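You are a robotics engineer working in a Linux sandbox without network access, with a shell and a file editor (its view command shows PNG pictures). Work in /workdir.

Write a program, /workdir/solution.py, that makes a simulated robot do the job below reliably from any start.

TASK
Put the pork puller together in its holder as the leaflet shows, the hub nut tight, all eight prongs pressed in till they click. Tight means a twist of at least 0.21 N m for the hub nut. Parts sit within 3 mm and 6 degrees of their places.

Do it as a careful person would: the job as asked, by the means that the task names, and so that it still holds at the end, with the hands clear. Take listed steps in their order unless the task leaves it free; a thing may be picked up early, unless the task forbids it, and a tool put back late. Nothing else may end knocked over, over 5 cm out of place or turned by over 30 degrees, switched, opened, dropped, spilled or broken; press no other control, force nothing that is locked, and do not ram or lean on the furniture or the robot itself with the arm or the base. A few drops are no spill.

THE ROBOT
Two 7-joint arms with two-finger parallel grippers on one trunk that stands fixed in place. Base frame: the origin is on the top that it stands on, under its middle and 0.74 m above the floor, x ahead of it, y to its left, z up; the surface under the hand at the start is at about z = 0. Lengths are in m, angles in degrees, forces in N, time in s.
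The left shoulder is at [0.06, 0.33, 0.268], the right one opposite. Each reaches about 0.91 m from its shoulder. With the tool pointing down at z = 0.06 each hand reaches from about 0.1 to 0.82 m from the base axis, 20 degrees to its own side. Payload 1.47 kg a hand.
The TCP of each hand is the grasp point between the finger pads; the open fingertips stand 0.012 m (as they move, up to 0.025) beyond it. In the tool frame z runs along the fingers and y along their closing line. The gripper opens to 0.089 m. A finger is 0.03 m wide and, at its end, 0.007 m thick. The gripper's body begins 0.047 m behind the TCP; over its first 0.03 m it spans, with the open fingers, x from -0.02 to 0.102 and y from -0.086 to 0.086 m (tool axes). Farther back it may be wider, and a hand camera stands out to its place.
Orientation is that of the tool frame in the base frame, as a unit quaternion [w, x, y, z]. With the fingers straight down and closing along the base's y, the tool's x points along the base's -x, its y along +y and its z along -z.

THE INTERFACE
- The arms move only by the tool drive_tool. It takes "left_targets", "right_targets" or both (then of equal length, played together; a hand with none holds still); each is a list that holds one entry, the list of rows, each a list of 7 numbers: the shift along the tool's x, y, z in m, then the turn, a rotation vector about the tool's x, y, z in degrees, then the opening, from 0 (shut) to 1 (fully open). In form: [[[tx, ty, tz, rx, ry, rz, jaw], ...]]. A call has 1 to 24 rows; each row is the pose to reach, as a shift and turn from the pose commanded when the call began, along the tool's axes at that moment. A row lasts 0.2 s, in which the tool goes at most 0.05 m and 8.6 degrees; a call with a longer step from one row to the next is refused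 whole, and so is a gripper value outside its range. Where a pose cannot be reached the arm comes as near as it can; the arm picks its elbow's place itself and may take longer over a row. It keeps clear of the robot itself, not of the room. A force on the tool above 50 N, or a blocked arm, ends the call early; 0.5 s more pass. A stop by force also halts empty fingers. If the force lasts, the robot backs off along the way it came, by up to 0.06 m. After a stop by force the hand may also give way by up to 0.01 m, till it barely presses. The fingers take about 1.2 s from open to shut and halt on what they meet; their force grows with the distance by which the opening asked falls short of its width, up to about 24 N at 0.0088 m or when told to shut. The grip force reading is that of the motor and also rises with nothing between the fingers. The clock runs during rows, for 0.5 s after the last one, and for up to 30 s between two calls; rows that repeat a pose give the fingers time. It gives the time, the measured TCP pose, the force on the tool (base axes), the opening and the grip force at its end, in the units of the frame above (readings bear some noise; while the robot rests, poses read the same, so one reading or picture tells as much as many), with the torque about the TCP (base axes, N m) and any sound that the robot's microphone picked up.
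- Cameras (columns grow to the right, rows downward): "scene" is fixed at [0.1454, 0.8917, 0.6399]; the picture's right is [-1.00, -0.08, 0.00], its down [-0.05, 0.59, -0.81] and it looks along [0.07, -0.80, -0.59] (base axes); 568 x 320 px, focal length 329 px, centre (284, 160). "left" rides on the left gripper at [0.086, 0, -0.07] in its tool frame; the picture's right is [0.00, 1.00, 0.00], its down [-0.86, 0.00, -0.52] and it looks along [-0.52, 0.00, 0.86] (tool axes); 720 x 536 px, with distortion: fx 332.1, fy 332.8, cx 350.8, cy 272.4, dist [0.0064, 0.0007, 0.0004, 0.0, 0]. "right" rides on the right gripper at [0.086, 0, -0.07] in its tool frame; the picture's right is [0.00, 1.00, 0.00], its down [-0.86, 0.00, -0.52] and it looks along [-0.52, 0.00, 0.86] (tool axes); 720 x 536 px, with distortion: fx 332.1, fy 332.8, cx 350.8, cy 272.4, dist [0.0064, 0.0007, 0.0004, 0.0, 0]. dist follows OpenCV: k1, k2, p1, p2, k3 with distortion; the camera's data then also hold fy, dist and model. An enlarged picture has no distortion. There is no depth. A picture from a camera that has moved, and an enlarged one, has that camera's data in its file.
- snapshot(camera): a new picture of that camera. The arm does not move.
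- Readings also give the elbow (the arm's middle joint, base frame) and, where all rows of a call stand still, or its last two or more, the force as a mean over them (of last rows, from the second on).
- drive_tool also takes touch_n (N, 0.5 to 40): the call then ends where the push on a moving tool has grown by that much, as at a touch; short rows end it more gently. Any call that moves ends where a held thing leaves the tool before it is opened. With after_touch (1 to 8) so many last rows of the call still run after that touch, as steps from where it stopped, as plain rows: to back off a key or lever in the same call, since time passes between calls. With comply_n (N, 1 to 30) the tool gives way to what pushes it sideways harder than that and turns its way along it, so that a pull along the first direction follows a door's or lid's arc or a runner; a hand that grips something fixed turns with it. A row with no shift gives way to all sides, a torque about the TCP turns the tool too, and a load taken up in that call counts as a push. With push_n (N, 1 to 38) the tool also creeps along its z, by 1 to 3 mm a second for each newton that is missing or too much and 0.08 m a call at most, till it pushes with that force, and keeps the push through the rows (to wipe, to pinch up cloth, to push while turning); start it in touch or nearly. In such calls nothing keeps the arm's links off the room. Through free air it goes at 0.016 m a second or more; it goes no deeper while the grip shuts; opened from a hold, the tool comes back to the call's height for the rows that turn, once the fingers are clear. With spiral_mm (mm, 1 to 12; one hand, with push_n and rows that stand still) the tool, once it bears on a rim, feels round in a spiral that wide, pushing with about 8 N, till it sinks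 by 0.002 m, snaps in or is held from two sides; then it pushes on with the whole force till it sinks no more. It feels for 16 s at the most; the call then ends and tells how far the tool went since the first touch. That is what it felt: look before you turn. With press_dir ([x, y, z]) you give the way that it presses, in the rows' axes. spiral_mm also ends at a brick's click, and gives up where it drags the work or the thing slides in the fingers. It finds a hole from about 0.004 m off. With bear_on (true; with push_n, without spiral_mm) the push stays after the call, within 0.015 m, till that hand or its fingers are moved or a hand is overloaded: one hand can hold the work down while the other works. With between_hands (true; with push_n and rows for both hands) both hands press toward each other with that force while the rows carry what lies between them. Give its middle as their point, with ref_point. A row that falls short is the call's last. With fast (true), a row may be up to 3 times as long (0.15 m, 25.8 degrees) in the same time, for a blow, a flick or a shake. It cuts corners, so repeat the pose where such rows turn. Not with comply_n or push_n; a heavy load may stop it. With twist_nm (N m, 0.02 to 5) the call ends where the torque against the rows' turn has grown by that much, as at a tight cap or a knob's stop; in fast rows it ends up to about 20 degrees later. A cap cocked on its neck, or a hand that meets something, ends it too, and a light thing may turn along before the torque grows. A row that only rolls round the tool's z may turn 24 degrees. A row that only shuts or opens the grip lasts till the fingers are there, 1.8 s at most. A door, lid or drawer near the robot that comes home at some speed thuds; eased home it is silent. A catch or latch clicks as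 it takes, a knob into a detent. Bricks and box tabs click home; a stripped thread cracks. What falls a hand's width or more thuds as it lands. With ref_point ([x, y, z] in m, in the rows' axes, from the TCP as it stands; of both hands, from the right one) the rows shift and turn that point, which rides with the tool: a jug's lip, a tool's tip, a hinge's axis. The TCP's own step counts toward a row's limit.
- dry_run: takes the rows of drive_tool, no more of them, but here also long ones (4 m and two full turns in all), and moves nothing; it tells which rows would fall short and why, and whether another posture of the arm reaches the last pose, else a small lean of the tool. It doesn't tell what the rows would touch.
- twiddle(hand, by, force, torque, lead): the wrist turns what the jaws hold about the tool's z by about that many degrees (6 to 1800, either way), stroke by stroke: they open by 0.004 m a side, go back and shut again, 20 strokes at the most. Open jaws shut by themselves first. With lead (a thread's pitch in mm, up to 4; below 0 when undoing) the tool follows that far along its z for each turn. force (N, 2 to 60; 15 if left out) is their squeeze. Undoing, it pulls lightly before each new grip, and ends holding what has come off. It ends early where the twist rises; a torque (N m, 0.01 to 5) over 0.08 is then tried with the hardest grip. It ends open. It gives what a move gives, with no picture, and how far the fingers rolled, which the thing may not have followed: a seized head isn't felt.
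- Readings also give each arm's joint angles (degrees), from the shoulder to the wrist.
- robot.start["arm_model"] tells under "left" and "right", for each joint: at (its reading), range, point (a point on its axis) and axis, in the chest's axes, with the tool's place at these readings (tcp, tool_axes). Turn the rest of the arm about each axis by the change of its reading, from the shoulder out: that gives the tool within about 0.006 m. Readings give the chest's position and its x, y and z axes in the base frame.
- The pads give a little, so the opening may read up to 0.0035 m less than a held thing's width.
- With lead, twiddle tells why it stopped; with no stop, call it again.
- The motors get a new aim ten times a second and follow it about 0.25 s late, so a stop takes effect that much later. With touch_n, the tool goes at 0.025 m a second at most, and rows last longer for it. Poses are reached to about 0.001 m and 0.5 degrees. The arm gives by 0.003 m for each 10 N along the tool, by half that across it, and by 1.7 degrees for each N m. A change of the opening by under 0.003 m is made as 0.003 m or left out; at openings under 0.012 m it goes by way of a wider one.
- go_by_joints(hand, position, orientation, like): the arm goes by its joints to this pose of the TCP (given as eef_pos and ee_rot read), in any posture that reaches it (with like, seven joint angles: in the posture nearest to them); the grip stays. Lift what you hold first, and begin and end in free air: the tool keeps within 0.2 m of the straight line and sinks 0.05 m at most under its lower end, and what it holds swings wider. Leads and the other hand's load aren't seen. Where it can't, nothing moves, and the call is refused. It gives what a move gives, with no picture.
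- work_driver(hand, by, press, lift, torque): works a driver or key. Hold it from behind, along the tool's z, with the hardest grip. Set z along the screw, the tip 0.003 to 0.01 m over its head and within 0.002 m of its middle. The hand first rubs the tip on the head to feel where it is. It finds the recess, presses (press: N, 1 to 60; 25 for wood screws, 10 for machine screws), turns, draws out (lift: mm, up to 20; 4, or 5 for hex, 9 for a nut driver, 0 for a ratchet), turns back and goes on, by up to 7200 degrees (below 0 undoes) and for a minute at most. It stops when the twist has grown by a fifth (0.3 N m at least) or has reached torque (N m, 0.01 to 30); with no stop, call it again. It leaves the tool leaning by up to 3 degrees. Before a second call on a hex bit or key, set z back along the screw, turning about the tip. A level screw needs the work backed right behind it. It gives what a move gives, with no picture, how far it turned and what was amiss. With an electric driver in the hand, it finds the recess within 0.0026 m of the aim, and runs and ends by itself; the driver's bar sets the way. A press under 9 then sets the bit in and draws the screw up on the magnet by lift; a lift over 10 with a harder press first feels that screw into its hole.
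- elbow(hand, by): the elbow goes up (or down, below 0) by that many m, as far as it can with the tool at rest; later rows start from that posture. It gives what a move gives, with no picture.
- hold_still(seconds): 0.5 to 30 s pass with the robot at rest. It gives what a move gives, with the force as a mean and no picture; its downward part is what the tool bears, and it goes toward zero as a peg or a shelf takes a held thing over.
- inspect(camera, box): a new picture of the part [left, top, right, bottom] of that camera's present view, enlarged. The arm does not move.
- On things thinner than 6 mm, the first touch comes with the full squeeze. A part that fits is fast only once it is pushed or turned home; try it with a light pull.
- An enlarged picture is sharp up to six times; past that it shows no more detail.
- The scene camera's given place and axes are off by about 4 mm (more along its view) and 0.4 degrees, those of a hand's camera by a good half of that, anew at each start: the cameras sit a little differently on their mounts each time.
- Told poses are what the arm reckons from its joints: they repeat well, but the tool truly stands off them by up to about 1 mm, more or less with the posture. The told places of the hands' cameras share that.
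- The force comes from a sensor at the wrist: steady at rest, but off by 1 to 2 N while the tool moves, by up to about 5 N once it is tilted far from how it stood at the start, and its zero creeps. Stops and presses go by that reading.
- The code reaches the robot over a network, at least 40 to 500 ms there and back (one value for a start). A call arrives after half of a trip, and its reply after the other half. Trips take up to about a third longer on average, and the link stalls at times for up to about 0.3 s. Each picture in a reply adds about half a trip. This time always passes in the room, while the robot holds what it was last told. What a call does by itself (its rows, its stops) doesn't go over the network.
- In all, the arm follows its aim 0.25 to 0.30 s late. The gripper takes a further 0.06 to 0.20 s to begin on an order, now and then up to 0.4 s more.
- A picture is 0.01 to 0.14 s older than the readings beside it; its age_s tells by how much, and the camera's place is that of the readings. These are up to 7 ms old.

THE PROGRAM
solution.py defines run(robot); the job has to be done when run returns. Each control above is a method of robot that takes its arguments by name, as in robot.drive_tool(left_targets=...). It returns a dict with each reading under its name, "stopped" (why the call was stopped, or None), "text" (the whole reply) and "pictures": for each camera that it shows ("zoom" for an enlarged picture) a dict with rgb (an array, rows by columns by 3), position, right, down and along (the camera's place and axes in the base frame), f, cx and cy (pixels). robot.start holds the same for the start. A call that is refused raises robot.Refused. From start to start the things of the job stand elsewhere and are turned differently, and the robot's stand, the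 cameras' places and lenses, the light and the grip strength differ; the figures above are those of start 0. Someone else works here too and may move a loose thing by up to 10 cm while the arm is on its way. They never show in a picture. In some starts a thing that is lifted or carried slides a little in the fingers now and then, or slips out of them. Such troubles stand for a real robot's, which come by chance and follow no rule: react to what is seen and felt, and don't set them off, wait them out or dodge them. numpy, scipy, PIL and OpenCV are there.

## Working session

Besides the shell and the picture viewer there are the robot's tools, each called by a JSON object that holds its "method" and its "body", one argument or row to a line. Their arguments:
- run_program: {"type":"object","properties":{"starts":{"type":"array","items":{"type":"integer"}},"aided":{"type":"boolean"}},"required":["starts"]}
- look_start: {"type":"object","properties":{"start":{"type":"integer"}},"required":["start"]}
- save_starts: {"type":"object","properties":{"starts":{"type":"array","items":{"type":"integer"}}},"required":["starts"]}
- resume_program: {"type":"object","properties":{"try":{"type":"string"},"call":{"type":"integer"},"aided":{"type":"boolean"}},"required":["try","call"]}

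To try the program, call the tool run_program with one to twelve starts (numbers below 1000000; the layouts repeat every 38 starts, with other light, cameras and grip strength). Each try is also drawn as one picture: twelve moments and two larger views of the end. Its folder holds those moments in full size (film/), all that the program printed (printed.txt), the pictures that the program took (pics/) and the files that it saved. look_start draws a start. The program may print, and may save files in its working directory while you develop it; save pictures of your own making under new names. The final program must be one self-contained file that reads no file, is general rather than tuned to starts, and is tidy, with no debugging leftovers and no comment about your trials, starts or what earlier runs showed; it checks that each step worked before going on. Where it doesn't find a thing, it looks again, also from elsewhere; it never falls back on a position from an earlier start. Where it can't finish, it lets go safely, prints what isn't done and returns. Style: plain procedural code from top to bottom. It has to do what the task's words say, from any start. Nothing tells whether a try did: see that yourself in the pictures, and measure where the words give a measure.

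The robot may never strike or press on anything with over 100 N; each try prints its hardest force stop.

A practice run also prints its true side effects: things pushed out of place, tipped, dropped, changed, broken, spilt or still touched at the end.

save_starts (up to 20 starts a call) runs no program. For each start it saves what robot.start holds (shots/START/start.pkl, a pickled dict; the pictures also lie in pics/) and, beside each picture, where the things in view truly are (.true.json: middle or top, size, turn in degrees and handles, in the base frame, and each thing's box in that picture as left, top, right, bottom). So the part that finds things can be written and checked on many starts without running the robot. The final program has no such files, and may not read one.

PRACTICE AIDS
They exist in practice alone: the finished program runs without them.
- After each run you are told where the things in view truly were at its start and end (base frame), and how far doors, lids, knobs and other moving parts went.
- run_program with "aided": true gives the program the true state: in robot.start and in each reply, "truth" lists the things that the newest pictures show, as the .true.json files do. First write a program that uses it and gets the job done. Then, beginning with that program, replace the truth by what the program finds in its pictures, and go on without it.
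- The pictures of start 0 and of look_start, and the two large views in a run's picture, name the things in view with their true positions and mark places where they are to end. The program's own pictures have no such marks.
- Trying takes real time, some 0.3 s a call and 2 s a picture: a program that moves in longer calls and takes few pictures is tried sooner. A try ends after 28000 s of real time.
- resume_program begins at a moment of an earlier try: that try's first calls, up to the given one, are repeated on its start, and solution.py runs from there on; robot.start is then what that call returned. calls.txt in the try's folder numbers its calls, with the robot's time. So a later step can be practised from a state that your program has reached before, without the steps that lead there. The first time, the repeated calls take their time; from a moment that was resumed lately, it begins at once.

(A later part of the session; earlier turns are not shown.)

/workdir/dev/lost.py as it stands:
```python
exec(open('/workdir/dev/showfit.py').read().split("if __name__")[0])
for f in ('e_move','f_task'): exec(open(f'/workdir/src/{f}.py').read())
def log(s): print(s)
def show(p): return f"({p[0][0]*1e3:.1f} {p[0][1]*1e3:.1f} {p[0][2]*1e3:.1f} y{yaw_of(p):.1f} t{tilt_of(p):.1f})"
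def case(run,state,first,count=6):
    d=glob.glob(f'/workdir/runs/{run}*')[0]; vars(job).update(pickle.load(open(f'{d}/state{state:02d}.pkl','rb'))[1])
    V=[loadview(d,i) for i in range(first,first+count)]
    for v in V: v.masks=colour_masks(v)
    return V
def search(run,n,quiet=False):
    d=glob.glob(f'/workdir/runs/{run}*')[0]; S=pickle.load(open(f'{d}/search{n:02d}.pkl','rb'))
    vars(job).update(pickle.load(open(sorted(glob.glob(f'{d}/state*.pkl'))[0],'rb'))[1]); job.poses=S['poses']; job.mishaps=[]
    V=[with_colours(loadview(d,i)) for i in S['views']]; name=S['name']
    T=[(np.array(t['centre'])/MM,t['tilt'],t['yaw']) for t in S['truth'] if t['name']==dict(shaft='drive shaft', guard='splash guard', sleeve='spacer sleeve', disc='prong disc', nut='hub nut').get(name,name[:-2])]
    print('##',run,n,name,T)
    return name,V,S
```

```bash
cd /workdir && sed -n 480,990p src/f_task.py
```

```text
    """How awkward it would be to take the part from where it lies at each of the places, so as to stand it up."""
    costs, low = [], max(height_of(name) / 2 - 0.022, 0)
    for lean, roll in ((45, 180), (-45, 0)):
        level = [(pose[0], turn(UP * heading(pose[1][:, 2])) @ turn([0, 90, 0]) @ turn(UP * roll)) for pose in places]
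        tools = stacked([chain(pose, tool_on(name, lean, low, 3 * MM)) for pose in level])
        costs.append(awkwardness(hand, tools, hand_skin(GRIPS[name].approach, GRIPS[name].width), obstacles(hand), True))
    return np.min([*costs, np.full(len(places), 60)], axis=0)


def resting_place(name, hand):
    """Where to leave the held part: upright on a free spot, else lying there, else back where it was taken."""
    flat, lying = laid_flat(name, job.origin), tilt_of(job.origin) > 45
    flat = spun((flat[0] - ends_of(name, flat).mean(0) * [1, 1, 0], flat[1]), heading(flat[1][2]) - heading(-job.grip[1][2]))
    spots, costs = free_spots(name, hand)
    for rest in [standing(0, 0)] * (name != 'shaft') + [flat] * bool(lying):
        lift = max(0.8 * MM - lowest_finger(chain(rest, inverse(job.grip)), job.width), 0)
        places = [chain(standing(*spot[:2], lift, yaw), rest) for spot in spots for yaw in range(0, 360, 15)]
        if places and (rest is flat or lift < radius_of(name) / 3):
            extras = np.repeat(costs, 24) + (standing_up_costs(name, hand, places) if rest is flat else 0)
            best = choose_place(hand, places, job.opening, extras)
            if best is not None:
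                return places[best], lift
    return chain(job.taken_at, job.grip), 0


def lay_aside(hand):
    name = job.held
    if name in REVERSIBLE and job.grip[1][2, 2] > 0.3:
        job.grip = flipped(name, job.grip)
    job.origin, lift = resting_place(name, hand)
    log(f'aside {name} to {show(job.origin)} axis {job.origin[1][:, 2]} lift {lift / MM:.1f}')  #D
    travel(hand, raised(chain(job.origin, inverse(job.grip)), 0.025))
    set_down(hand)
    job.poses[name] = raised(job.origin, -lift)
    drive(hand, [raised(job.aim[hand], 0.06)])


def shove_cost(name, shift):
    """A shove should take the part into the open, without running it into something."""
    lines = np.linspace(*ends_of(name, job.poses[name]), 9) + shift * np.linspace(0.1, 1, 10)[:, None, None]
    gaps = np.min([distance(shape, to_local(pose, lines)) for shape, pose in bodies([name]) + TRUNK], axis=0)
    blocked = np.maximum.accumulate(gaps.min(1) < 2 * MM).mean()
    return 40 * blocked - 500 * np.minimum(openness(lines[-1] * [1, 1, 0] + 0.05 * UP, [name]), 0.06).mean()


def nudge_plans(name, hand, way):
    """Plans to shove the part this way with the shut fingertips: the cost, and the tool's poses at the start and the end.

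    The face that meets the part has to be steep, or it would jam it against the ground.
    """
    ends, points, radius = ends_of(name, job.poses[name]), hand_skin(0), GRIPS[name].width / 2
    axes = np.array([turn(UP * azimuth) @ turn([0, tilt, 0]) @ turn(UP * roll) * [1, -1, -1]
                     for azimuth, tilt, roll in product(range(0, 360, 15), (10, 22, 31, 38, 45), range(0, 360, 90))])
    axes = axes[abs(axes[:, :, 2] @ way + 0.14) < 0.42]
    tips = skin(finger_shape(0)[:2], 1.5 * MM) @ axes.transpose(0, 2, 1)
    lowest = np.array([[*tip[tip[:, 2] < tip[:, 2].min() + 6 * MM, :2].mean(0), tip[:, 2].min()] for tip in tips])
    marks = np.linspace(*ends, 7)[1:-1] if abs(unit(ends[1] - ends[0]) @ way) < 0.5 else [ends[np.argmin(ends @ way)]]
    spots = np.array([mark - way * (radius + back * MM) + UP * (rise * MM - radius)
                      for mark, back, rise in product(marks, (4, 9, 20), (1.8, 6.5))])
    starts = (spots[:, None] - lowest).reshape(-1, 3), np.tile(axes, (len(spots), 1, 1))
    costs = awkwardness(hand, starts, points, obstacles(hand), True, 1 * MM) / 3 + np.repeat([0, 6] * (len(spots) // 2), len(axes))
    best, plans = np.argsort(costs)[:min(np.isfinite(costs).sum(), 300)], []
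    starts, costs = (starts[0][best], starts[1][best]), costs[best]
    for travel_length in (0.03, 0.05, 0.07, 0.095):
        shift = way * travel_length
        costs = costs + awkwardness(hand, (starts[0] + shift, starts[1]), points, obstacles(hand, [name]), True, 1 * MM) / 20
        plans += [(costs[k] + shove_cost(name, shift - 0.01 * way), hand, (starts[0][k], starts[1][k]), shift)
                  for k in np.argsort(costs)[:3] if costs[k] < np.inf]
    return plans


def all_nudges(name):
    """The part is slid along its axis or rolled across it."""
    along = heading(job.poses[name][1][:, 2])
    ways = [np.array([*around(1, along + angle), 0]) for angle in range(0, 360, 90)]
    return sorted((plan for hand, way in product(BASES, ways) for plan in nudge_plans(name, hand, way)), key=lambda plan: plan[0])


def nudge(name):
    """Shoves a part that the fingers cannot get round. It then has to be looked for again."""
    for cost, hand, start, shift in all_nudges(name):
        use(hand)
        end = start[0] + shift, start[1]
        if in_reach(hand, start) and in_reach(hand, end):
            break
    else:
        raise Setback(f'no way to reach the {name}')
    log(f'nudge {name} cost {cost:.1f} {hand} from {show(start)} by {(end[0] - start[0]) / MM}')  #D
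    near, far = way_out(start[1], True)
    set_fingers(hand, 0)
    travel(hand, (start[0] + far, start[1]))
    if drive(hand, [(start[0] + near, start[1]), start], touch_n=4) or length(measured(hand)[0] - start[0]) < 3 * MM:
        drive(hand, [end], touch_n=4)
    place = job.aim[hand][0]
    drive(hand, [(place + shift + unit(start[0] - end[0]) * 3 * MM, start[1]) for shift in (0, near, far)], touch_n=8)
    job.poses[name] = job.poses[name][0] + (place - start[0]) * [1, 1, 0], job.poses[name][1]
    lose(name)


def move_aside(name):
    if not job.held:
        plan = choose_grip(name)
        if plan is None or plan.cost > 80:
            nudge(name)
        take(name, plan)
    spot_held(job.hand, held_view(job.hand))
    lay_aside(job.hand)


def hemmed_in(name):
    """Tells whether it would be much harder to get at the part once those before it are on the holder."""
    real = dict(job.poses)
    for earlier in STEPS[:STEPS.index(name)]:
        job.poses[earlier] = seat_of(earlier)
    seat = seat_of(name)
    later, job.poses = grip_plans(name, seat), real
    now = grip_plans(name, seat)
    return not later or bool(now) and later[0].cost > now[0].cost + 7


def make_room(name):
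    """Moves the part aside if the growing stack would hem it in."""
    if not job.held and name not in job.poses:
        find_stray(name)
    if job.held or hemmed_in(name):
        move_aside(name)


# ---------------------------------------------------------------- putting a part in

def pad_frame(tool, part):
    """A frame in the middle of where the pads bear on the part, with z along the part and y across the fingers."""
    axis = to_local(tool, np.linspace(*ends_of(job.held, part), 80))
    outside = distance([block((-16, 16), (-9, 9), (-5, 25))], axis)
    across, along = tool[1][:, 1], part[1][:, 2]
    return to_base(tool, axis[outside <= outside.min()].mean(0)), np.c_[np.cross(across, along), across, along]


def spot_held(hand, view):
    """Measures how the held part now sits in the fingers. It may have slid down or swung, unless held by its ends."""
    name, tool = job.held, measured(hand)
    if abs(job.grip[1][1, 2]) > 0.7:
        return
    part, twist = chain(tool, job.grip), 3 * (name == 'disc')
    pads, lay = pad_frame(tool, part), tilt_of(job.origin) > 30
    pose, merit = fit([view], SHAPES[name], part, [1.2, 0.8, 1.2, 0.5, 1, twist], [2, 1.5, 2, 0, 2, twist], pads, bodies())
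    tries = [(raised(part, -slide * MM), [0.4, 0.8, 3, 0.5, 2, twist], [0, 1.5, 8, 0, 8, twist]) for slide in (6, 20, 34)]
    if lay or merit < FAR_MERIT:
        tries += [(shifted(part, np.array([0, 0, 0, 0, swing, 0]), pads), [1.5, 0.8, 3, 0.5, 3, twist], [0, 1.5, 5, 0, 3, twist])
                  for swing in range(-48, 49, 6)]
    others = [fit([view], SHAPES[name], start, spread, search, (pads[0], pad_frame(tool, start)[1]), bodies())
              for start, spread, search in tries]
    if max(map(merit_of, others)) > max(merit + 0.08, 0.4):
        pose, merit = max(others, key=merit_of)
    log_slide(part, pose, pads, merit)  #D
    if merit > FAR_MERIT:
        job.grip = chain(inverse(tool), pose)


def spot_square(hand, view):
    """Measures how the square end of the held shaft is turned."""
    part = chain(measured(hand), job.grip)
    seen, merit = fit_roll([view], 'shaft', part, bodies())
    if merit > fit([view], SHAPES['shaft'], part, [0.5, 0.5, 0, 0, 0, 0], None, part, bodies())[1] + 0.02:
        roll = yaw_of(chain(inverse(part), seen))
        job.grip, job.origin = spun(job.grip, roll), spun(job.origin, roll)
        log(f'   roll {roll:.1f}')  #D


def held_view(hand, points=()):
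    name, part = job.held, chain(measured(hand), job.grip)
    return close_view(hand, [*ends_of(name, part), *points], max(radius_of(name) + 2 * MM, 0.025))


def spot_seat(hand, view, name):
    """Measures the holder, the shaft's tip or the disc anew, whichever is to take the part."""
    base = 'holder' if name == 'shaft' else 'disc' if name in PRONGS else 'shaft'
    others = bodies([base]) + [(SHAPES[name], chain(measured(hand), job.grip))]
    frame = (seat_of(name)[0] + UP * GRIPS[name].entry, np.eye(3))
    spread = [1.5, 1.5, 0.7, 0, 0, 0.2] if base == 'holder' else [1.5, 1.5, 0.7, 0.3, 0.3, 1.5 * (base == 'disc')]
    pose, merit = fit([view], SHAPES[base], job.poses[base], spread, [3, 3, 0, 0, 0, 0], frame, others)
    if base != 'disc':
        if merit > NEAR_MERIT:
            job.poses[base] = pose
        return
    if merit < NEAR_MERIT:
        pose, merit = max((fit([view], SHAPES[base], spun(job.poses[base], yaw), [2, 2, 0.7, 0, 0, 5], [3, 3, 0, 0, 0, 6],
                               others=others) for yaw in range(-40, 41, 10)), key=merit_of)
    if merit < NEAR_MERIT:
        raise Setback(f'the socket for the {name} cannot be made out')
    set_disc(pose)


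def push(hand, force, shifts=np.zeros((5, 3)), **options):
    """Pushes straight down with the force while the tool goes through the shifts."""
    axes = job.aim[hand][1]
    rows = [[*np.round(shift @ axes, 6).tolist(), 0, 0, 0, job.jaw[hand]] for shift in shifts]
    note_reply(job.robot.drive_tool(**{hand + '_targets': [rows]}, push_n=force, press_dir=(-UP @ axes).tolist(), **options))
    log(f'   push {force} {show(measured(hand))} F{job.reading[hand + "_ft_force"]} {job.heard}')  #D
    job.aim[hand] = measured(hand)
    check_hold(hand)


def feel_for_hole(hand):
    """Feels round under a light push; tells whether the held part is then in a hole."""
    push(hand, 6, spiral_mm=3)
    return clicked() or 'two sides' in (job.reading['stopped'] or '')


def clicked():
    return any('snap' in sound or 'click' in sound for sound in job.heard)


def press_home(hand, forces):
    """Presses on a prong, harder and harder and rocking it a little, till it clicks; then eases off.

    Under load the arm bends away from its base, so it is led toward the base by as much.
    """
    inward = (BASES[hand] - job.aim[hand][0]) * [1, 1, 0]
    lead = 0.17 * MM * np.outer([0.25, 0.5, 0.75, 1, 1], inward / length(inward))
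    loops = [(*around(1.2 * MM * (1 + k // 8), 45 * k), 0) for k in range(16)] + [(0, 0, 0)] * 2
    last = 0
    for force in forces:
        if not clicked():
            push(hand, force, lead * (force - last))
            last = force
        if not clicked():
            push(hand, force, np.array(loops))
    push(hand, 1, -lead * last)


def set_upright(name, hand):
    """Leads a clicked prong back to its place over the holder, since the shaft tilts and turns in its play."""
    holder, disc = job.poses['holder'], job.poses['disc']
    askew = wrap(yaw_of(disc) - yaw_of(holder), 90)
    set_disc(standing(*holder[0][:2], disc[0][2], yaw_of(disc) - askew * (abs(askew) < 5)))
    shift = (seat_of(name)[0] - chain(measured(hand), job.grip)[0]) * [1, 1, 0]
    log(f'   upright {shift / MM}')  #D
    if length(shift) < 5 * MM:
        drive(hand, [(job.aim[hand][0] + shift, job.aim[hand][1])])


def put(name, hand):
    """Carries the held part to its place, sets it in, and lets go.

    The guard slides the last bit by itself, as the hand would meet the shaft's tip.
    """
    rule, short = GRIPS[name], 24 * MM if name == 'guard' else 0
    unsure = name == 'shaft' and name in job.lost

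    def tool_at(height):
        return chain(chain(seat_of(name), standing(0, 0, height, spin)), inverse(job.grip))

    def is_in():
        depth = rule.entry - to_local(seat_of(name), chain(measured(hand), job.grip)[0])[2]
        log(f'   depth {depth / MM:.1f} of {rule.entry / MM:.1f}')  #D
        return depth > max(rule.entry - short - 6 * MM, 5 * MM)

    view = held_view(hand, [chain(measured(hand), job.grip)[0] - 0.03 * UP])
    spot_held(hand, view)
    if unsure:
        spot_square(hand, view)
    spins = range(0, 360, 90 if name in KEYED else 15)
    best = choose_place(hand, [spun(seat_of(name), spin) for spin in spins], rule.release)
    if best is None:
        lay_aside(hand)
        raise Setback(f'the {name} cannot be put in as it is held')
    spin = spins[best]
    travel(hand, tool_at(rule.entry + 0.03))
    for twist in (0, 6, -12):
        mouth = seat_of(name)[0] + UP * rule.entry
        view = held_view(hand, [mouth])
        spot_held(hand, view)
        if name not in ('guard', 'disc'):
            spot_seat(hand, view, name)
        spin += twist * unsure
        log_truth('above', hand, name)  #D
        trim(hand, tool_at(rule.entry + 4 * MM), mouth)
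        drive(hand, [tool_at(short or -2 * MM)], touch_n=4)
        if not is_in():
            feel_for_hole(hand)
        if is_in() and name in PRONGS:
            press_home(hand, [15])
        if is_in() and (name not in PRONGS or clicked() or feel_for_hole(hand)):
            break
        drive(hand, [tool_at(rule.entry + 0.03)])
    else:
        if tilt_of(job.origin) > 30:
            lay_aside(hand)
        raise mishap(f'the {name} does not go in')
    if job.reading[hand + '_ft_force'][2] > 4:
        push(hand, 1)
    if name in PRONGS and clicked():
        set_upright(name, hand)
    job.held, job.poses[name] = None, seat_of(name)
    set_fingers(hand, rule.release)
    top = job.poses[name][0][2] + max(height_of(name), rule.entry)
    drive(hand, [raised(job.aim[hand], top + 0.012 - lowest_finger(job.aim[hand], rule.release))])


def measure_seated(name, hand, heights=(0,)):
    """Measures a placed part, trying it so many mm higher; returns its pose, or None if it isn't there."""
    pose = job.poses[name]
    ends = to_base(pose, [0 * UP, (height_of(name) + max(heights) * MM) * UP])
    view = close_view(hand, ends, max(radius_of(name) + 2 * MM, 0.03))
    spin = 3 * (name == 'disc')
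    seen, merit = max((fit([view], SHAPES[name], raised(pose, height * MM), [0.5, 0.5, 3, 0.5, 0.5, spin],
                           [0, 0, 8, 0, 0, spin], others=bodies([name])) for height in heights), key=merit_of)
    log_truth('placed', hand, name)  #D
    return seen if merit > NEAR_MERIT else None


def check_seat(name, hand):
    """Makes sure that the part is down on its seat; if it hangs above that, it is to be taken again."""
    seen = measure_seated(name, hand, (0, 14, 28))
    if seen is None:
        lose(name)
    if seen[0][2] > SEATS[name] + 3 * MM:
        job.poses[name] = seen
        raise Setback(f'the {name} has not gone down to its seat')
    if name == 'disc':
        job.poses[name] = standing(*job.poses[name][0], yaw_of(seen))


def fell_into_place(name):
    """Tells whether a part that was lost has come to rest in its seat, and notes it there if so."""
    pose, seat = job.poses[name], seat_of(name)
    off, askew = pose[0] - seat[0], name == 'disc' and abs(wrap(yaw_of(pose) - yaw_of(seat), 90)) > 3
    if length(off[:2]) > 4 * MM or off[2] > 5 * MM or tilt_of(pose) > 10 or askew:
        return False
    job.poses[name] = standing(*seat[0], yaw_of(pose)) if name == 'disc' else seat
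    return True


# ---------------------------------------------------------------- making it fast

def onto_nut(hand):
    """Brings the open fingers round the nut, upright and with the wrist in the middle of its range."""
    def tool_at(height):
        return arm_pose(hand, [*arm_terms(hand, raised(chain(job.poses['nut'], tool_on('nut', 0, GRIPS['nut'].lows[0])), height))[:5], 0])

    set_fingers(hand, GRIPS['nut'].release)
    travel(hand, tool_at(0.025))
    seen = measure_seated('nut', hand)
    if seen is None:
        lose('nut')
    job.poses['nut'] = standing(*seen[0])
    trim(hand, tool_at(0.025), seen[0] + 0.025 * UP)
    if not drive(hand, [tool_at(0)], touch_n=4):
        raise Setback('the fingers did not get down to the nut')


def off_nut(hand):
    job.aim[hand] = measured(hand)
    set_fingers(hand, GRIPS['nut'].release)
    drive(hand, [raised(job.aim[hand], 0.03)])


def stands_twist(hand):
    """Turns the nut on with the hardest grip, and tells whether it stands a good deal more than is asked."""
    set_fingers(hand, 0)
    rows = [[0, 0, 0, 0, 0, 1.5 * k, 0] for k in range(1, 25)]
    note_reply(job.robot.drive_tool(**{hand + '_targets': [rows]}, twist_nm=0.26))
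    return 'torque grew' in (job.reading['stopped'] or '')


def tighten(hand):
    """Runs the nut down and tightens it. Where it binds before it is down, it is backed off and started again."""
    stopped = False
    for _ in range(9):
        onto_nut(hand)
        down = job.poses['nut'][0][2] < NUT_DOWN + 2 * MM
        if stopped and down and stands_twist(hand):
            off_nut(hand)
            return
        if stopped and not down:
            note_reply(job.robot.twiddle(hand=hand, by=-200, force=24, lead=-1.25))
            stopped = False
        else:
            note_reply(job.robot.twiddle(hand=hand, by=1800, force=15, torque=0.3, lead=1.25))
            stopped = bool(job.reading['stopped'])
        log('   twiddle ' + job.reading['text'].split('fingers rolled')[-1].replace('\n', ' ') + show(measured(hand)))  #D
        off_nut(hand)
    raise Setback('the nut does not get tight')


def press_tip(name, hand):
    """Presses a prong that stands in its socket home with the shut fingertips."""
    top = to_base(job.poses[name], UP * height_of(name))
    goal = top + 0.025 * UP, arm_pose(hand, arm_terms(hand, measured(hand)) * [1, 1, 1, 0, 0, 1])[1]
    travel(hand, raised(goal, 0.015))
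    set_fingers(hand, 0)
    trim(hand, raised(goal, 0.008), top + 0.008 * UP)
    if drive(hand, [raised(goal, -0.004)], touch_n=3):
        lose(name)
    press_home(hand, [18, 26, 34])
    drive(hand, [raised(job.aim[hand], 0.02)])
    if not clicked():
        raise Setback(f'the {name} did not click')


# ---------------------------------------------------------------- the job

def pick_up(name):
    """Takes the part so that it can be put in; if it rests badly for that, moves it aside first."""
    for _ in range(4):
        plan = choose_grip(name, seat_of(name))
        if plan:
            take(name, plan)
            return
        move_aside(name)
    raise Setback(f'no way to put in the {name}')


def fit_part(name):
    """Does what is left to do for the part."""
    if name not in job.placed and not job.held:
        if name not in job.poses and name in job.racked:
            find_things(['rack'])
        if name not in job.poses:
            find_stray(name)
        if not fell_into_place(name):
            job.heard = []
            pick_up(name)
    if job.held:
        put(name, job.hand)
        if name not in PRONGS:
            check_seat(name, job.hand)
    job.placed.append(name)
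    job.mishaps = []
    if name == 'nut':
        tighten(job.hand)
    if name in PRONGS and not clicked():
        press_tip(name, job.hand)


def get_ready():
    for hand in BASES:
        drive(hand, [raised(job.aim[hand], 0.38 - job.aim[hand][0][2])])
    for hand in BASES:
        reset_arm(hand)
    find_things(FURNITURE + LOOSE_PARTS)
    for hand in ('right', 'left'):
        if hand not in job.calibrated:
            calibrate(hand)


def back_off():
    """Lets go of anything but the part that is being carried, and lifts the hand."""
    hand = job.hand
    if not job.held and job.jaw[hand] == 0:
        set_fingers(hand, opening_of(hand) + 0.012)
    job.aim[hand] = measured(hand)
    drive(hand, [raised(job.aim[hand], np.clip(0.37 - job.aim[hand][0][2], 0, 0.06))], touch_n=10)


def persist(tries, action, *arguments):
    """Does the action, afresh after each setback; tells whether it came through."""
    for attempt in range(tries):
        try:
            if attempt:
                back_off()
            action(*arguments)
            return True
        except (Setback, job.robot.Refused) as trouble:
            print(f'Setback: {trouble}')
            log(f'SETBACK {trouble}')  #D
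    return False


def leave():
    """Puts back what may still be held, and takes both hands clear."""
    if job.held:
        lay_aside(job.hand)
    back_off()
    for hand in sorted(BASES, key=lambda hand: hand != job.hand):
        park(hand)


def begin(robot):
    job.robot, job.reading, job.heard, job.mishaps = robot, robot.start, [], []
    job.poses, job.racked, job.calibrated, job.placed = {}, list(RACK_PLACES), [], []
    job.held, job.hand, job.goal, job.lost = None, 'left', None, {}
    job.offset = {hand: np.zeros(3) for hand in BASES}
    job.mount_error = {hand: standing(0, 0) for hand in BASES}
    job.jaw = {hand: 1 for hand in BASES}
    job.aim = {hand: measured(hand) for hand in BASES}
    job.camera = {}
    for hand in BASES:
        picture = robot.start['pictures'][hand]
        job.camera[hand] = (chain(inverse(measured(hand)), told_camera(picture)), picture['f'],
                            (picture['cx'], picture['cy']), np.array(picture['rgb'].shape[1::-1]))


def run(robot):
    begin(robot)
    undone = list(STEPS)
    undone = [name for name in undone if name not in job.placed]  #D
    if persist(3, get_ready):
        for name in ('sleeve', 'disc', 'nut'):
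            persist(4, make_room, name)
        while undone and persist(10, fit_part, undone[0]):
            undone.pop(0)
    if not persist(3, leave):
        print('Not done: taking the hands clear')
    print('Not done: ' + ', '.join(undone) if undone else 'The pork puller is together: nut tight, eight prongs clicked in.')
```

```bash
cd /workdir && cat dev/hooks.py && cat dev/sview.py && cat dev/stest.py && cat dev/ctx.sh dev/lg.sh
```

```text
# ==== development only
import pickle, time, os
np.set_printoptions(precision=2, suppress=True, linewidth=170)
DBG = SimpleNamespace(n=0, f=open('log.txt', 'w'), truth=[], pics=0, calls=0, dumps=0, resume=None, drop=[], last=None, seed=0, searches=0, span=(0.05, 1), skip=False)
TNAME = dict(shaft='drive shaft', guard='splash guard', sleeve='spacer sleeve', disc='prong disc', nut='hub nut')
def log(s):
    DBG.f.write(f"[{job.reading['time_s']:.0f}] {s}\n"); DBG.f.flush()
_print = print
def print(s, *a):
    if not s.startswith('Setback'): _print(s, *a)
def show(p): return f"({p[0][0]*1e3:.1f} {p[0][1]*1e3:.1f} {p[0][2]*1e3:.1f} y{yaw_of(p):.1f} t{tilt_of(p):.1f})"
def log_reply(r):
    for l in r['text'].split('\n'):
        if l.startswith(('heard', 'stopped')) and 'as much as was asked' not in l: log('   ! ' + l[:200])
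def log_drive(hand, aim, error, twist, n, options):
    r = job.reading
    log(f"      . {hand[0]} n{n} {show(measured(hand))} err {error*1e3} {twist} F{np.array(r[hand+'_ft_force'])} o{opening_of(hand)*1e3:.1f} J{np.array(r[hand+'_joint angles']).astype(int)} {'STOP' if r['stopped'] else ''}")
def log_slide(old, new, frame, merit):
    d = (to_base(new, to_local(old, frame[0])) - frame[0]) @ frame[1]
    log(f"   slide {d*1e3} {turn_of(new[1] @ old[1].T) @ frame[1]} q{merit:.2f}")
def plan_text(name, plan):
    t = chain(inverse(job.poses[name]), plan.tool); j = arm_posture(plan.hand, stacked([plan.tool, plan.at_seat]))[0]
    return f"cost {plan.cost:.1f} {plan.hand} w{plan.width/MM:.0f} o{plan.opening/MM:.0f} lean {np.degrees(np.arccos(np.clip(-t[1][2,2],-1,1)))*-np.sign(t[1][2,0]):.0f} at {(t[0]+t[1][:,2]*0.025)[2]/MM:.0f} tilt {180-tilt_of(plan.tool):.0f}"
def log_plan(name, seat, plan, count, n): log(f'plan {name} {"seat" if seat else "aside"} {plan_text(name, plan)} no {count} of {n}')
def log_truth(tag, hand, name):
    mine = chain(measured(hand), job.grip) if job.held else job.poses[name]
    c = to_base(mine, UP * height_of(name) / 2)
    T = [t for t in DBG.truth if t['name'] == TNAME.get(name, name[:-2])]
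    if T:
        t = min(T, key=lambda t: length(c - t['centre']))
        log(f"   truth {tag} {name}: mine-true {(c - t['centre'])*1e3} yaw {yaw_of(mine):.1f}/{t['yaw']} tilt {tilt_of(mine):.1f}/{t['tilt']}")
_make_view, _fit, _run = make_view, fit, run
def make_view(hand, picture):
    v = _make_view(hand, picture); DBG.pics += 1; v.index = DBG.pics
    cv2.imwrite(f'view{v.index:03d}.png', v.rgb[..., ::-1])
    pickle.dump({k: getattr(v, k) for k in ('pose', 'focal', 'bulge', 'centre', 'screens')}, open(f'view{v.index:03d}.pkl', 'wb'))
    return v
def fit(views, shape, pose, spread, search=None, frame=None, others=()):
    p, q = _fit(views, shape, pose, spread, search, frame, others)
    if not hasattr(views[0], 'masks'):
        name = next((k for k, s in SHAPES.items() if s is shape), 'rack+'); DBG.n += 1
        log(f"   fit#{DBG.n} v{views[0].index} {name} {show(p)} moved {(p[0]-pose[0])*1e3} q{q:.2f}")
        pickle.dump(dict(view=views[0].index, name=name, args=(shape, pose, spread, search, frame, others), result=(p, q)), open(f'fit{DBG.n:03d}.pkl', 'wb'))
    return p, q
class Spy:
    def __init__(s, r): s.r = r; s.start = r.start; s.Refused = r.Refused
    def __getattr__(s, k):
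        def call(**kw):
            DBG.calls += 1
            out = getattr(s.r, k)(**kw)
            if k in ('inspect', 'snapshot') and out.get('truth'):
                t = out['truth']; DBG.truth = t['things'] if isinstance(t, dict) else t
            return out
        return call
def dump(tag):
    DBG.dumps += 1
    state = {k: v for k, v in vars(job).items() if k not in ('robot', 'reading')}
    state['reading'] = {k: v for k, v in job.reading.items() if k not in ('pictures', 'truth')}
    pickle.dump((DBG.calls, state), open(f'state{DBG.dumps:02d}.pkl', 'wb'))
    log(f'=== {tag} state{DBG.dumps:02d} call {DBG.calls}')
_fit_part, _begin = fit_part, begin
class Enough(Exception): pass
def fit_part(name):
    if DBG.last and STEPS.index(name) > STEPS.index(DBG.last): raise Enough
    dump(name); _fit_part(name)
def log_search(name, views, place):
    DBG.searches += 1
    pickle.dump(dict(name=name, views=[v.index for v in views], place=place, poses=job.poses, last=job.lost[name][0], seat=seat_of(name), truth=DBG.truth), open(f'search{DBG.searches:02d}.pkl', 'wb'))
    log(f'search{DBG.searches:02d} {name} round {place/MM} views {[v.index for v in views]} truth ' + str([(np.array(t['centre'])/MM, t['tilt'], t['yaw']) for t in DBG.truth if t['name'] == TNAME.get(name, name[:-2])
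        and all(length(ends_of(o, p).mean(0) - t['centre']) > 0.009 for o, p in job.poses.items() if o in PRONGS)]))
_travel = travel
def travel(hand, goal):
    if job.held in DBG.drop:
        DBG.drop.remove(job.held)
        rng = np.random.default_rng(DBG.seed + STEPS.index(job.held) * 10007 + int(abs(job.robot.start['left_eef_pos'][0]) * 1e4))
        path = in_rows(job.aim[hand], clear_route(hand, goal))
        k = int(rng.uniform(*DBG.span) * len(path))
        if k > 18: drive(hand, path[:k - 18]); path, k = path[k - 18:], 18
        rows = rows_for(hand, in_rows(job.aim[hand], path)[:k + 3])
        for row in rows[hand + '_targets'][0][k:]: row[6] = (job.width + 0.012) / FULL_OPENING
        note_reply(job.robot.drive_tool(**rows)); job.aim[hand] = measured(hand)
        log(f'DROP {job.held} at row {k} of {len(path)} {show(measured(hand))}')
        drive_rows = rows_for(hand, [job.aim[hand]]); note_reply(job.robot.drive_tool(**drive_rows))
        check_hold(hand)
    _travel(hand, goal)
def begin(robot):
    if DBG.resume is None: return _begin(robot)
    import base64
    DBG.calls, state = pickle.loads(base64.b64decode(DBG.resume))
    job.goal, job.lost = None, {}
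    vars(job).update(state); job.robot = robot
    job.mishaps = [m for m in job.mishaps if len(m) == 2]
_get_ready = get_ready
def get_ready():
    if DBG.resume is None: _get_ready()
_make_room = make_room
def make_room(name):
    if DBG.resume is None: _make_room(name)
_persist, _note_loss = persist, note_loss
def note_loss(name, pose, place):
    _note_loss(name, pose, place)
    if DBG.skip: del job.lost[name][1][6:]
def persist(tries, action, *arguments):
    if not (DBG.skip and action is fit_part and arguments[0] in PRONGS): return _persist(tries, action, *arguments)
    ok = _persist(5, action, *arguments)
    log(f'OUTCOME {arguments[0]} {"ok" if ok else "GAVE UP"}')
    if not ok and job.held: _persist(2, lay_aside, job.hand)
    return True
def run(robot):
    t = time.time()
    try: _run(Spy(robot))
    except Enough: leave()
    except Exception as e:
        import traceback; log('CRASH ' + traceback.format_exc()); print('CRASH', repr(e))
    finally: log(f'end real {time.time()-t:.0f}s cpu {time.process_time():.0f}s')
# python3 dev/sview.py RUN:SEARCHNO ... -> dev/m0.png : crops round the true stray in the three views
exec(open('/workdir/dev/lost.py').read())
def stray_truth(name,S):
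    T=[t for t in S['truth'] if t['name']==dict(shaft='drive shaft', guard='splash guard', sleeve='spacer sleeve', disc='prong disc', nut='hub nut').get(name,name[:-2])
       and all(length(ends_of(o,p).mean(0)-t['centre'])>0.009 for o,p in S['poses'].items() if o in PRONGS)]
    return sorted(T,key=lambda t:length(np.array(t['centre'])[:2]-S['place'][:2]))
if __name__=='__main__':
    rows=[]
    for a in sys.argv[1:]:
        run,n=a.split(':'); name,V,S=search(run,int(n)); T=stray_truth(name,S); c=np.array(T[0]['centre']) if T else S['place']; row=[]
        for v in V:
            p=project(v,c); r=int(0.07*v.focal[0]/length(c-v.pose[0]))
            im=cv2.getRectSubPix(v.rgb[...,::-1].copy(),(2*r,2*r),(float(p[0]),float(p[1]))); im=cv2.resize(np.clip(im*1.3,0,255).astype(np.uint8),(300,300),interpolation=cv2.INTER_CUBIC)
            cv2.putText(im,f'{a} {r/70:.1f}px/mm',(3,14),0,0.45,(255,255,255),1); row.append(im)
        rows.append(np.hstack(row))
    rows+=[0*rows[0]]*(len(rows)%2)
    cv2.imwrite('/workdir/dev/m0.png',np.vstack([np.hstack(rows[k:k+2]) for k in range(0,len(rows),2)]))
# python3 dev/stest.py RUNPREFIX PART(0/1) : replays recorded searches whose stray is inside the cells
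exec(open('/workdir/dev/sview.py').read().split("if __name__=='__main__':\n    rows")[0])
import io,contextlib
def log(s): pass
jobs=[(d.split('/')[-1],int(f[-6:-4])) for d in sorted(glob.glob(f'/workdir/runs/{sys.argv[1]}*')) for f in sorted(glob.glob(d+'/search*.pkl'))]
for run,n in jobs[int(sys.argv[2])::2]:
    S=pickle.load(open(f'/workdir/runs/{run}/search{n:02d}.pkl','rb')); T=stray_truth(S['name'],S)
    if S['place'][2]!=0 or not T or length((T[0]['centre']-S['place'])[:2])>0.14: continue
    with contextlib.redirect_stdout(io.StringIO()): name,V,S=search(run,n)
    t=time.process_time(); cells=open_cells(S['place'],0.16,job.poses['leaflet'])
    R=sorted((fit_stray(name,g,V,bodies()) for g in likely_poses(name,V,job.poses,cells,ground_heights(bodies()))),key=merit_of,reverse=True)
    err=lambda p:min(length(ends_of(name,p).mean(0)-x['centre']) for x in T)/MM
    print(run[2:].replace('_start',':'),n,name[0]+name[-1],(np.array(T[0]['centre'])/MM).astype(int),T[0]['tilt'],'OK ' if R and err(R[0][0])<6 and R[0][1]>FAR_MERIT else 'BAD',' '.join(f'q{q:.2f}/e{err(p):.0f}/t{tilt_of(p):.0f}' for p,q in R[:4]),f'{time.process_time()-t:.0f}s',flush=True)
#!/bin/sh
# usage: ctx.sh RUN_START T0 T1 [all]
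f=runs/$1/log.txt
awk -v a=$2 -v b=$3 -v all=$4 '{t=substr($1,2,length($1)-2)+0; if (t>=a && t<=b && (all=="all" || ($2!="." && $2!~/^fit#/))) print}' $f | cut -c1-230
# sh dev/lg.sh RUNPREFIX [all]
for d in /workdir/runs/$1*; do echo "## $d"; if [ "$2" = all ]; then cat $d/log.txt; else grep -v "^\[[0-9]*\]       \. " $d/log.txt | grep -v "\] travel"; fi | sed 's/np.float64//g' | cut -c1-190; done
```

```bash
cd /workdir && python3 dev/drops.py 037 2>&1 | tail -100
```

```text
153 s1 8/16 OK  249, 36, 28, 0, -34 | s01 s02 F1mm t0.0/0 seat22l20
153 s2 3/24 OK  163, -84, 42, 0, -84 | s03 s04 F2mm t0.3/0 seat49l20
153 s3 5/9 BAD  495, -265, 6, 90, 140 | s05 s06 s07 s08 s09 s10 s11 s12 !is nowhere to 
153 s4 15/16 BAD  495, -265, 6, 90, 140, 331, 124, 143, 89, -141 | s13 s14 s15 F1mm t89.4/89 aside15l106 !slipped out of s16 s17 F1mm t90.0/90 aside34l135 aside31l135 !no way to put  aside28l120 !s
153 l1 6/9 BAD 405, -37, 6, 90, 110 | s20 s21 F113mm t90.4/0 !no way to reac
153 l2 1/17 OK  405, -37, 6, 90, 110,  192, -107, 54, 0, -74 | s22 s23 F1mm t0.3/0 seat11lnan
153 l3 8/15 BAD 405, -37, 6, 90, 110, 185, 55, 6, 90, -149 | s24 s25 F1mm t90.0/90 aside61l135 seat54r45 !right hand did seat45l-72 !left hand did  seat52l60 !left hand did  seat63l-72 !left 
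153 l4 9/10 OK  405, -37, 6, 90, 110, 119, 387, 6, 90, -175, 271 | s26 s27 F0mm t90.0/90 aside24r-88 seat44r-72
155 s1 12/21 BAD 368, 630, 6, 90, -78 | s01 s02 s03 s04 s05 s06 s07 !is nowhere to 
155 s2 4/13 OK  368, 630, 6, 90, -78, 177, -2, 6, 90, -21 | s08 s09 F2mm t90.0/90 aside24l92 aside24r92 !no way to put  seat50l-72 !fingers did no seat65l-72 !slipped out of s10 s11 F2mm t0.
155 s3 1/11 OK  368, 630, 6, 90, -78,  302, -134, 43, 0, -112 | s12 s13 F2mm t0.0/0 seat23r0
155 s4 9/10 OK  368, 630, 6, 90, -78, 302, 107, 165, 0, -134 | s14 s15 s16 F1mm t0.1/0 seat18lnan
155 l1 12/21 OK  367, 65, 39, 0, -34 | s17 s18 F1mm t0.0/0 seat11l10
155 l2 3/17 BAD 379, -71, 20, 90, 19 | s19 s20 F5mm t88.8/90 aside38l-74 !lies other way aside36r-92 aside23r-88 !no way to put  aside23r-88 aside23r-88 !no way to put  
155 l3 12/21 OK  311, 34, 39, 0, -127 | s21 s22 F1mm t0.0/0 seat17l10
155 l4 12/17 BAD  0, -163, 6, 90, -141 | s23 s24 s25 F184mm t85.5/0 !no way to reac
158 s1 17/18 OK   355, -177, 42, 0, -90 | s03 s04 F2mm t0.2/0 seat16rnan
158 s2 18/19 OK  263, -13, 149, 111, 138 | s05 s06 F1mm t112.1/111 aside34r-106 aside23l92 !no way to put  seat52r60 !fingers did no aside23l-88 !slipped out of s07 s08 F0mm
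158 s3 4/10 BAD  298, -224, 6, 90, -106 | s09 s10 F2mm t89.6/90 aside24r88 !slipped out of s11 s12 F1mm t90.0/90 seat47r-72 !slipped out of s13 s14 F1mm t88.8/90 !no way to
158 s4 16/21 BAD  318, -159, 6, 90, 108 | s15 s16 F1mm t90.0/90 !no way to reac
158 l1 5/23 OK   410, -228, 30, 72, -169 | s17 s18 F1mm t69.5/72 seat26r60 !slipped out of s19 s20 F1mm t90.1/90 aside29r92 seat49r60
158 l2 12/15 BAD 354, -72, 6, 90, -18 | s21 s22 F1mm t90.0/90 !no way to reac
158 l3 17/26 OK   292, -208, 6, 90, 1 | s23 s24 F1mm t90.0/90 seat59r-72 !cannot be put  seat49r-72
158 l4 13/16 OK   258, -157, 6, 90, -59 | s25 s26 s27 s28 F2mm t90.0/90 aside56l88 seat52r-84
161 s1 0/15 BAD  342, -249, 23, 104, -66 | s01 s02 F2mm t103.9/104 aside31r-106 seat51r-72 !fingers did no seat59r60 !does not go in seat57r-72 !cannot be put  aside28r-88 a
161 s2 6/24 BAD  314, -224, 23, 104, 34 | s03 s04 F1mm t104.2/104 aside24r-74 seat60r-72 !slipped out of s05 s06 F2mm t90.9/90 !no way to reac
161 s3 3/14 BAD  139, -349, 6, 90, -150 | s07 s08 s09 s10 F1mm t90.0/90 !no way to reac
161 s4 3/11 OK   341, -265, 20, 90, -27 | s11 s12 F2mm t89.1/90 aside67r-90E seat54r-72 !slipped out of s13 s14 F1mm t0.7/0
161 l1 15/16 OK   | !does not go in
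161 l2 3/21 OK   364, -313, 54, 0, -130 | s15 s16 F1mm t0.2/0 seat3r0
161 l3 2/33 OK   358, -360, 54, 0, -134 | s17 s18 F1mm t0.1/0 seat4r-0
161 l4 14/19 BAD  225, -146, 6, 90, -75 | s19 s20 F1mm t90.0/90 !no way to reac
166 s1 4/16 OK  246, 57, 20, 90, -34 | s01 s02 F2mm t89.0/90 aside36l88 seat53l60 !needs another  seat51l-72
166 s2 14/19 OK  231, 236, 143, 90, -31 | s03 s04 F2mm t90.1/90 aside28l-74 seat53l-72 !fingers did no seat68l-72
166 s3 1/12 OK  255, -77, 43, 0, -39 | s05 s06 F3mm t0.1/0 seat21l-0
166 s4 3/13 BAD  263, -107, 20, 90, -56 | s07 s08 F2mm t90.6/90 aside30r88 seat47r-72 !fingers did no seat62r-72 !slipped out of s09 s10 s11 F2mm t90.5/90 aside28l106 seat5
166 l1 4/9 BAD 356, 187, 6, 90, -47 | s12 s13 F2mm t90.0/90 !no way to reac
166 l2 7/21 OK  357, 145, 6, 90, -47 | s14 s15 F2mm t90.0/90 aside45l92 seat50l60
166 l3 17/25 BAD 295, 156, 6, 90, -93 | s16 s17 F2mm t90.0/90 !no way to reac
166 l4 0/10 OK  334, -73, 53, 0, -63 | s18 s19 F2mm t0.1/0 seat6l-0
172 s1 0/17 OK   199, -262, 6, 90, -38 | s01 s02 F3mm t90.0/90 aside38r-90E seat53r-72
172 s2 5/18 OK   343, -316, 42, 0, -82 | s03 s04 F2mm t0.9/0 seat18r0
172 s3 14/15 OK   242, -127, 167, 0, -36 | s05 s06 F2mm t0.9/0
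172 s4 9/25 BAD  373, -326, 42, 0, -103 | s07 s08 F1mm t0.3/0 !no way to reac
172 l2 4/21 OK   397, -346, 53, 0, -50 | s09 s10 F1mm t0.5/0 seat22r0
172 l3 18/20 BAD  37, 252, 6, 90, 92 | s11 s12 s13 s14 F81mm t3.6/1 !is not where i s15 s16 s17 s18 s19 s20 s21 !is nowhere to 
172 l4 8/13 BAD  37, 252, 6, 90, 92,  417, -144, 6, 90, 9 | s22 s23 F1mm t90.0/90 !no way to reac
179 s1 4/16 OK  228, -69, 42, 0, -124 | s01 s02 F2mm t0.4/0 seat22l-0
179 s2 9/17 BAD 180, -24, 6, 90, 61 | s03 s04 F1mm t90.0/90 aside24l92 seat50l-72 !slipped out of s05 s06 F1mm t112.9/109 aside28l106 seat50l-72 !slipped out of s07 s08
179 s3 11/13 OK  299, -13, 6, 90, -57 | s09 s10 F1mm t90.0/90 seat62l45
179 s4 10/26 OK   246, -124, 20, 90, -41 | s11 s12 F1mm t91.5/90 aside72r-90E seat48l60 !fingers did no seat63l45 !is not where i s13 s14 F1mm t90.0/90 seat47r-72 !fingers d
179 l1 11/15 OK  384, 87, 6, 90, 108 | s15 s16 F1mm t90.0/90 seat55l-72
179 l2 16/19 OK  439, 272, 6, 90, 85 | s17 s18 s19 s20 s21 s22 s23 s24 s25 s26 F1mm t90.0/90 aside31l88 seat44l-72
179 l3 10/27 OK  203, -81, 20, 90, 101 | s27 s28 F2mm t90.5/90 seat64r60
179 l4 10/12 BAD 242, 67, 6, 90, -90 | s29 s30 F1mm t90.0/90 !no way to reac
182 s1 13/20 OK   379, -127, 6, 90, 55 | s01 s02 F1mm t90.0/90 seat56l-72 !fingers did no seat59r-84
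182 s2 8/13 OK   241, -136, 14, 68, -22 | s03 s04 s05 F3mm t67.8/68 aside45r106 seat54r-72 !slipped out of s06 s07 F1mm t0.2/0
182 s3 10/12 OK   129, -152, 6, 90, 154 | s08 s09 F1mm t90.0/90 aside44r-74 !slipped out of s10 s11 F2mm t90.0/90 seat49r-72 !fingers did no seat64r-72
182 s4 15/21 BAD  270, -220, 6, 90, -100 | s12 s13 F1mm t90.2/90 aside25r106 seat53r60 !fingers did no seat68r60 !is not where i s14 s15 F1mm t90.0/90 seat60r-72 !slipped ou
182 l1 18/22 OK  380, -62, 6, 90, 123 | s18 s19 F1mm t90.0/90 seat56r-72
182 l2 15/24 BAD  425, -109, 6, 90, -150 | s20 s21 F39mm t90.0/90 seat50l-72 !does not go in seat60l-72 !slipped out of s22 s23 F324mm t90.0/1 seat46r60 !slipped out of s24 
182 l3 15/24 BAD  425, -109, 6, 90, -150,  139, -313, 6, 90, 48 | s26 s27 F1mm t90.0/90 seat63l-72 !left hand did 
186 s1 7/16 OK   352, -324, 6, 90, -60 | s01 s02 F2mm t90.0/90 seat71r-72
186 s2 18/29 BAD  295, -314, 6, 90, -171 | s03 s04 F0mm t90.0/90 seat55r60 !fingers did no seat70r60 !fingers did no seat85r60 !is not where i s05 s06 F1mm t90.0/90 seat93r6
186 s3 11/20 OK   288, -378, 28, 0, -67 | s07 s08 F0mm t0.0/0 seat30r10
186 s4 18/21 BAD  280, -242, 18, 90, 145 | s09 s10 s11 s12 s13 s14 s15 !is nowhere to 
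186 l1 5/10 BAD  351, -256, 6, 90, -12 | s16 s17 F2mm t89.7/90 !no way to reac
186 l2 14/22 OK   327, -354, 6, 90, 4 | s18 s19 F1mm t88.5/90 seat54r60
186 l3 10/26 OK   303, -451, 15, 74, -149 | s20 s21 F1mm t72.9/74 seat30r45
186 l4 8/20 OK   317, -396, 6, 90, 4 | s22 s23 F2mm t90.0/90 aside40r92 seat49r60
187 s1 2/16 OK   317, -164, 43, 0, -71 | s03 s04 F1mm t0.7/0 seat20r-0
187 s2 13/22 BAD 310, -33, 28, 0, -5 | s05 s06 F1mm t0.0/0 seat49r40 !fingers did no seat59r-35 !fingers did no seat66r40 !fingers did no seat76r-35 !fingers did no
187 s3 17/23 BAD 298, -46, 6, 90, 63 | s07 s08 s09 s10 s11 s12 F1mm t90.0/90 !no way to reac
187 s4 6/10 OK  323, -73, 42, 0, -82 | s13 s14 F2mm t0.2/0 seat42l40
187 l1 5/16 OK   375, -109, 53, 0, -118 | s15 s16 F2mm t0.2/0 seat16r-0
187 l2 11/18 BAD 363, 28, 6, 90, -18 | s17 s18 F1mm t90.0/90 aside66r-90E aside23r-88 !no way to put  aside23r-88 aside23r-88 !no way to put  aside23r-88 aside23r-88 !no
187 l3 14/29 OK  476, -59, 6, 90, 24 | s19 s20 F2mm t90.0/90 aside38l-92 seat50l-72 !fingers did no seat65l-72 !slipped out of s21 s22 F1mm t0.4/0
187 l4 7/17 OK   376, -156, 54, 0, -49 | s23 s24 F1mm t1.0/0 seat6r-0
```

```bash
cd /workdir && grep -h "search0[5-9]\|search1[0-2]\|DROP short prong 3" runs/037_start153/log.txt | cut -c1-220; echo; grep -h "search0[1-7]\|DROP short prong 1" runs/037_start155/log.txt | cut -c1-220; echo; grep -h "search09\|search1[0-5]\|DROP short prong 4" runs/037_start186/log.txt | cut -c1-220; python3 dev/sview.py 037_start153:5 037_start153:6 037_start186:9 037_start186:10 037_start172:11 037_start155:23
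```

```text
[755] DROP short prong 3 at row 5 of 9 (234.9 90.9 216.1 y48.3 t170.1)
[772] search05 short prong 3 round [220.08  51.02   0.  ] views [74, 75, 76] truth [(array([ 495., -265.,    6.]), 90, 140.0)]
[799] search06 short prong 3 round [140. 110.   0.] views [77, 78, 79] truth [(array([ 495., -265.,    6.]), 90, 140.0)]
[815] search07 short prong 3 round [199.52  19.87  18.15] views [80, 81, 82] truth [(array([ 495., -265.,    6.]), 90, 140.0)]
[829] search08 short prong 3 round [270.05 150.91   9.62] views [83, 84, 85] truth [(array([ 495., -265.,    6.]), 90, 140.0)]
[843] search09 short prong 3 round [329.9   78.45   6.46] views [86, 87, 88] truth [(array([ 495., -265.,    6.]), 90, 140.0)]
[857] search10 short prong 3 round [360. 110.   0.] views [89, 90, 91] truth [(array([ 495., -265.,    6.]), 90, 140.0)]
[879] search11 short prong 3 round [ 140. -110.    0.] views [92, 93, 94] truth [(array([ 495., -265.,    6.]), 90, 140.0)]
[898] search12 short prong 3 round [ 360. -110.    0.] views [95, 96, 97] truth [(array([ 495., -265.,    6.]), 90, 140.0)]

[520] DROP short prong 1 at row 12 of 21 (322.4 118.2 229.4 y7.7 t179.6)
[549] search01 short prong 1 round [326.38  78.67   0.  ] views [48, 49, 50] truth [(array([368., 630.,   6.]), 90, -78.0)]
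[570] search02 short prong 1 round [360. 110.   0.] views [51, 52, 53] truth [(array([368., 630.,   6.]), 90, -78.0)]
[590] search03 short prong 1 round [269.12 148.87  10.28] views [54, 55, 56] truth [(array([368., 630.,   6.]), 90, -78.0)]
[606] search04 short prong 1 round [274.89  75.35   5.64] views [57, 58, 59] truth [(array([368., 630.,   6.]), 90, -78.0)]
[625] search05 short prong 1 round [140. 110.   0.] views [60, 61, 62] truth [(array([368., 630.,   6.]), 90, -78.0)]
[654] search06 short prong 1 round [ 360. -110.    0.] views [63, 64, 65] truth [(array([368., 630.,   6.]), 90, -78.0)]
[674] search07 short prong 1 round [360. 330.   0.] views [66, 67, 68] truth [(array([368., 630.,   6.]), 90, -78.0)]

[1004] DROP short prong 4 at row 18 of 21 (297.4 -227.5 224.7 y-44.4 t179.6)
[1024] search09 short prong 4 round [ 284.58 -266.06    0.  ] views [96, 97, 98] truth [(array([ 280., -242.,   18.]), 90, 145.0)]
[1040] search10 short prong 4 round [ 270.04 -200.08   10.09] views [99, 100, 101] truth [(array([ 280., -242.,   18.]), 90, 145.0)]
[1054] search11 short prong 4 round [ 360. -330.    0.] views [102, 103, 104] truth [(array([ 280., -242.,   18.]), 90, 145.0)]
[1072] search12 short prong 4 round [ 140. -330.    0.] views [105, 106, 107] truth [(array([ 280., -242.,   18.]), 90, 145.0)]
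[1089] search13 short prong 4 round [ 228.87 -405.48    2.49] views [108, 109, 110] truth [(array([ 280., -242.,   18.]), 90, 145.0)]
[1106] search14 short prong 4 round [ 360. -110.    0.] views [111, 112, 113] truth [(array([ 280., -242.,   18.]), 90, 145.0)]
[1135] search15 short prong 4 round [ 140. -110.    0.] views [114, 115, 116] truth [(array([ 280., -242.,   18.]), 90, 145.0)]
## 037_start153 5 short prong 3 [(array([298., 178., 166.]), 0, 99.0), (array([243., 177., 166.]), 0, 19.0), (array([ 495., -265.,    6.]), 90, 140.0), (array([ 153., -214.,   43.]), 0, -78.0)]
## 037_start153 6 short prong 3 [(array([298., 178., 166.]), 0, 99.0), (array([243., 177., 166.]), 0, 19.0), (array([ 495., -265.,    6.]), 90, 140.0), (array([ 153., -214.,   43.]), 0, -78.0)]
## 037_start186 9 short prong 4 [(array([ 299., -172.,  166.]), 0, 130.0), (array([ 324., -304.,    6.]), 90, -10.0), (array([ 243., -227.,  166.]), 0, -67.0), (array([ 280., -242.,   18.]), 90, 145.0)]
## 037_start186 10 short prong 4 [(array([ 299., -172.,  166.]), 0, 130.0), (array([ 324., -304.,    6.]), 90, -10.0), (array([ 243., -227.,  166.]), 0, -67.0), (array([ 280., -242.,   18.]), 90, 145.0)]
## 037_start172 11 long prong 3 [(array([ 385., -314.,   54.]), 0, -82.0), (array([269., -41., 176.]), 1, 56.0), (array([ 37., 252.,   6.]), 90, 92.0), (array([ 404., -456.,   54.]), 0, -82.0)]
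## 037_start155 23 long prong 4 [(array([326., 150., 177.]), 0, 42.0), (array([ 320., -379.,    6.]), 90, -100.0), (array([214., 150., 177.]), 0, -97.0), (array([   0., -163.,    6.]), 90, -141.0)]
```

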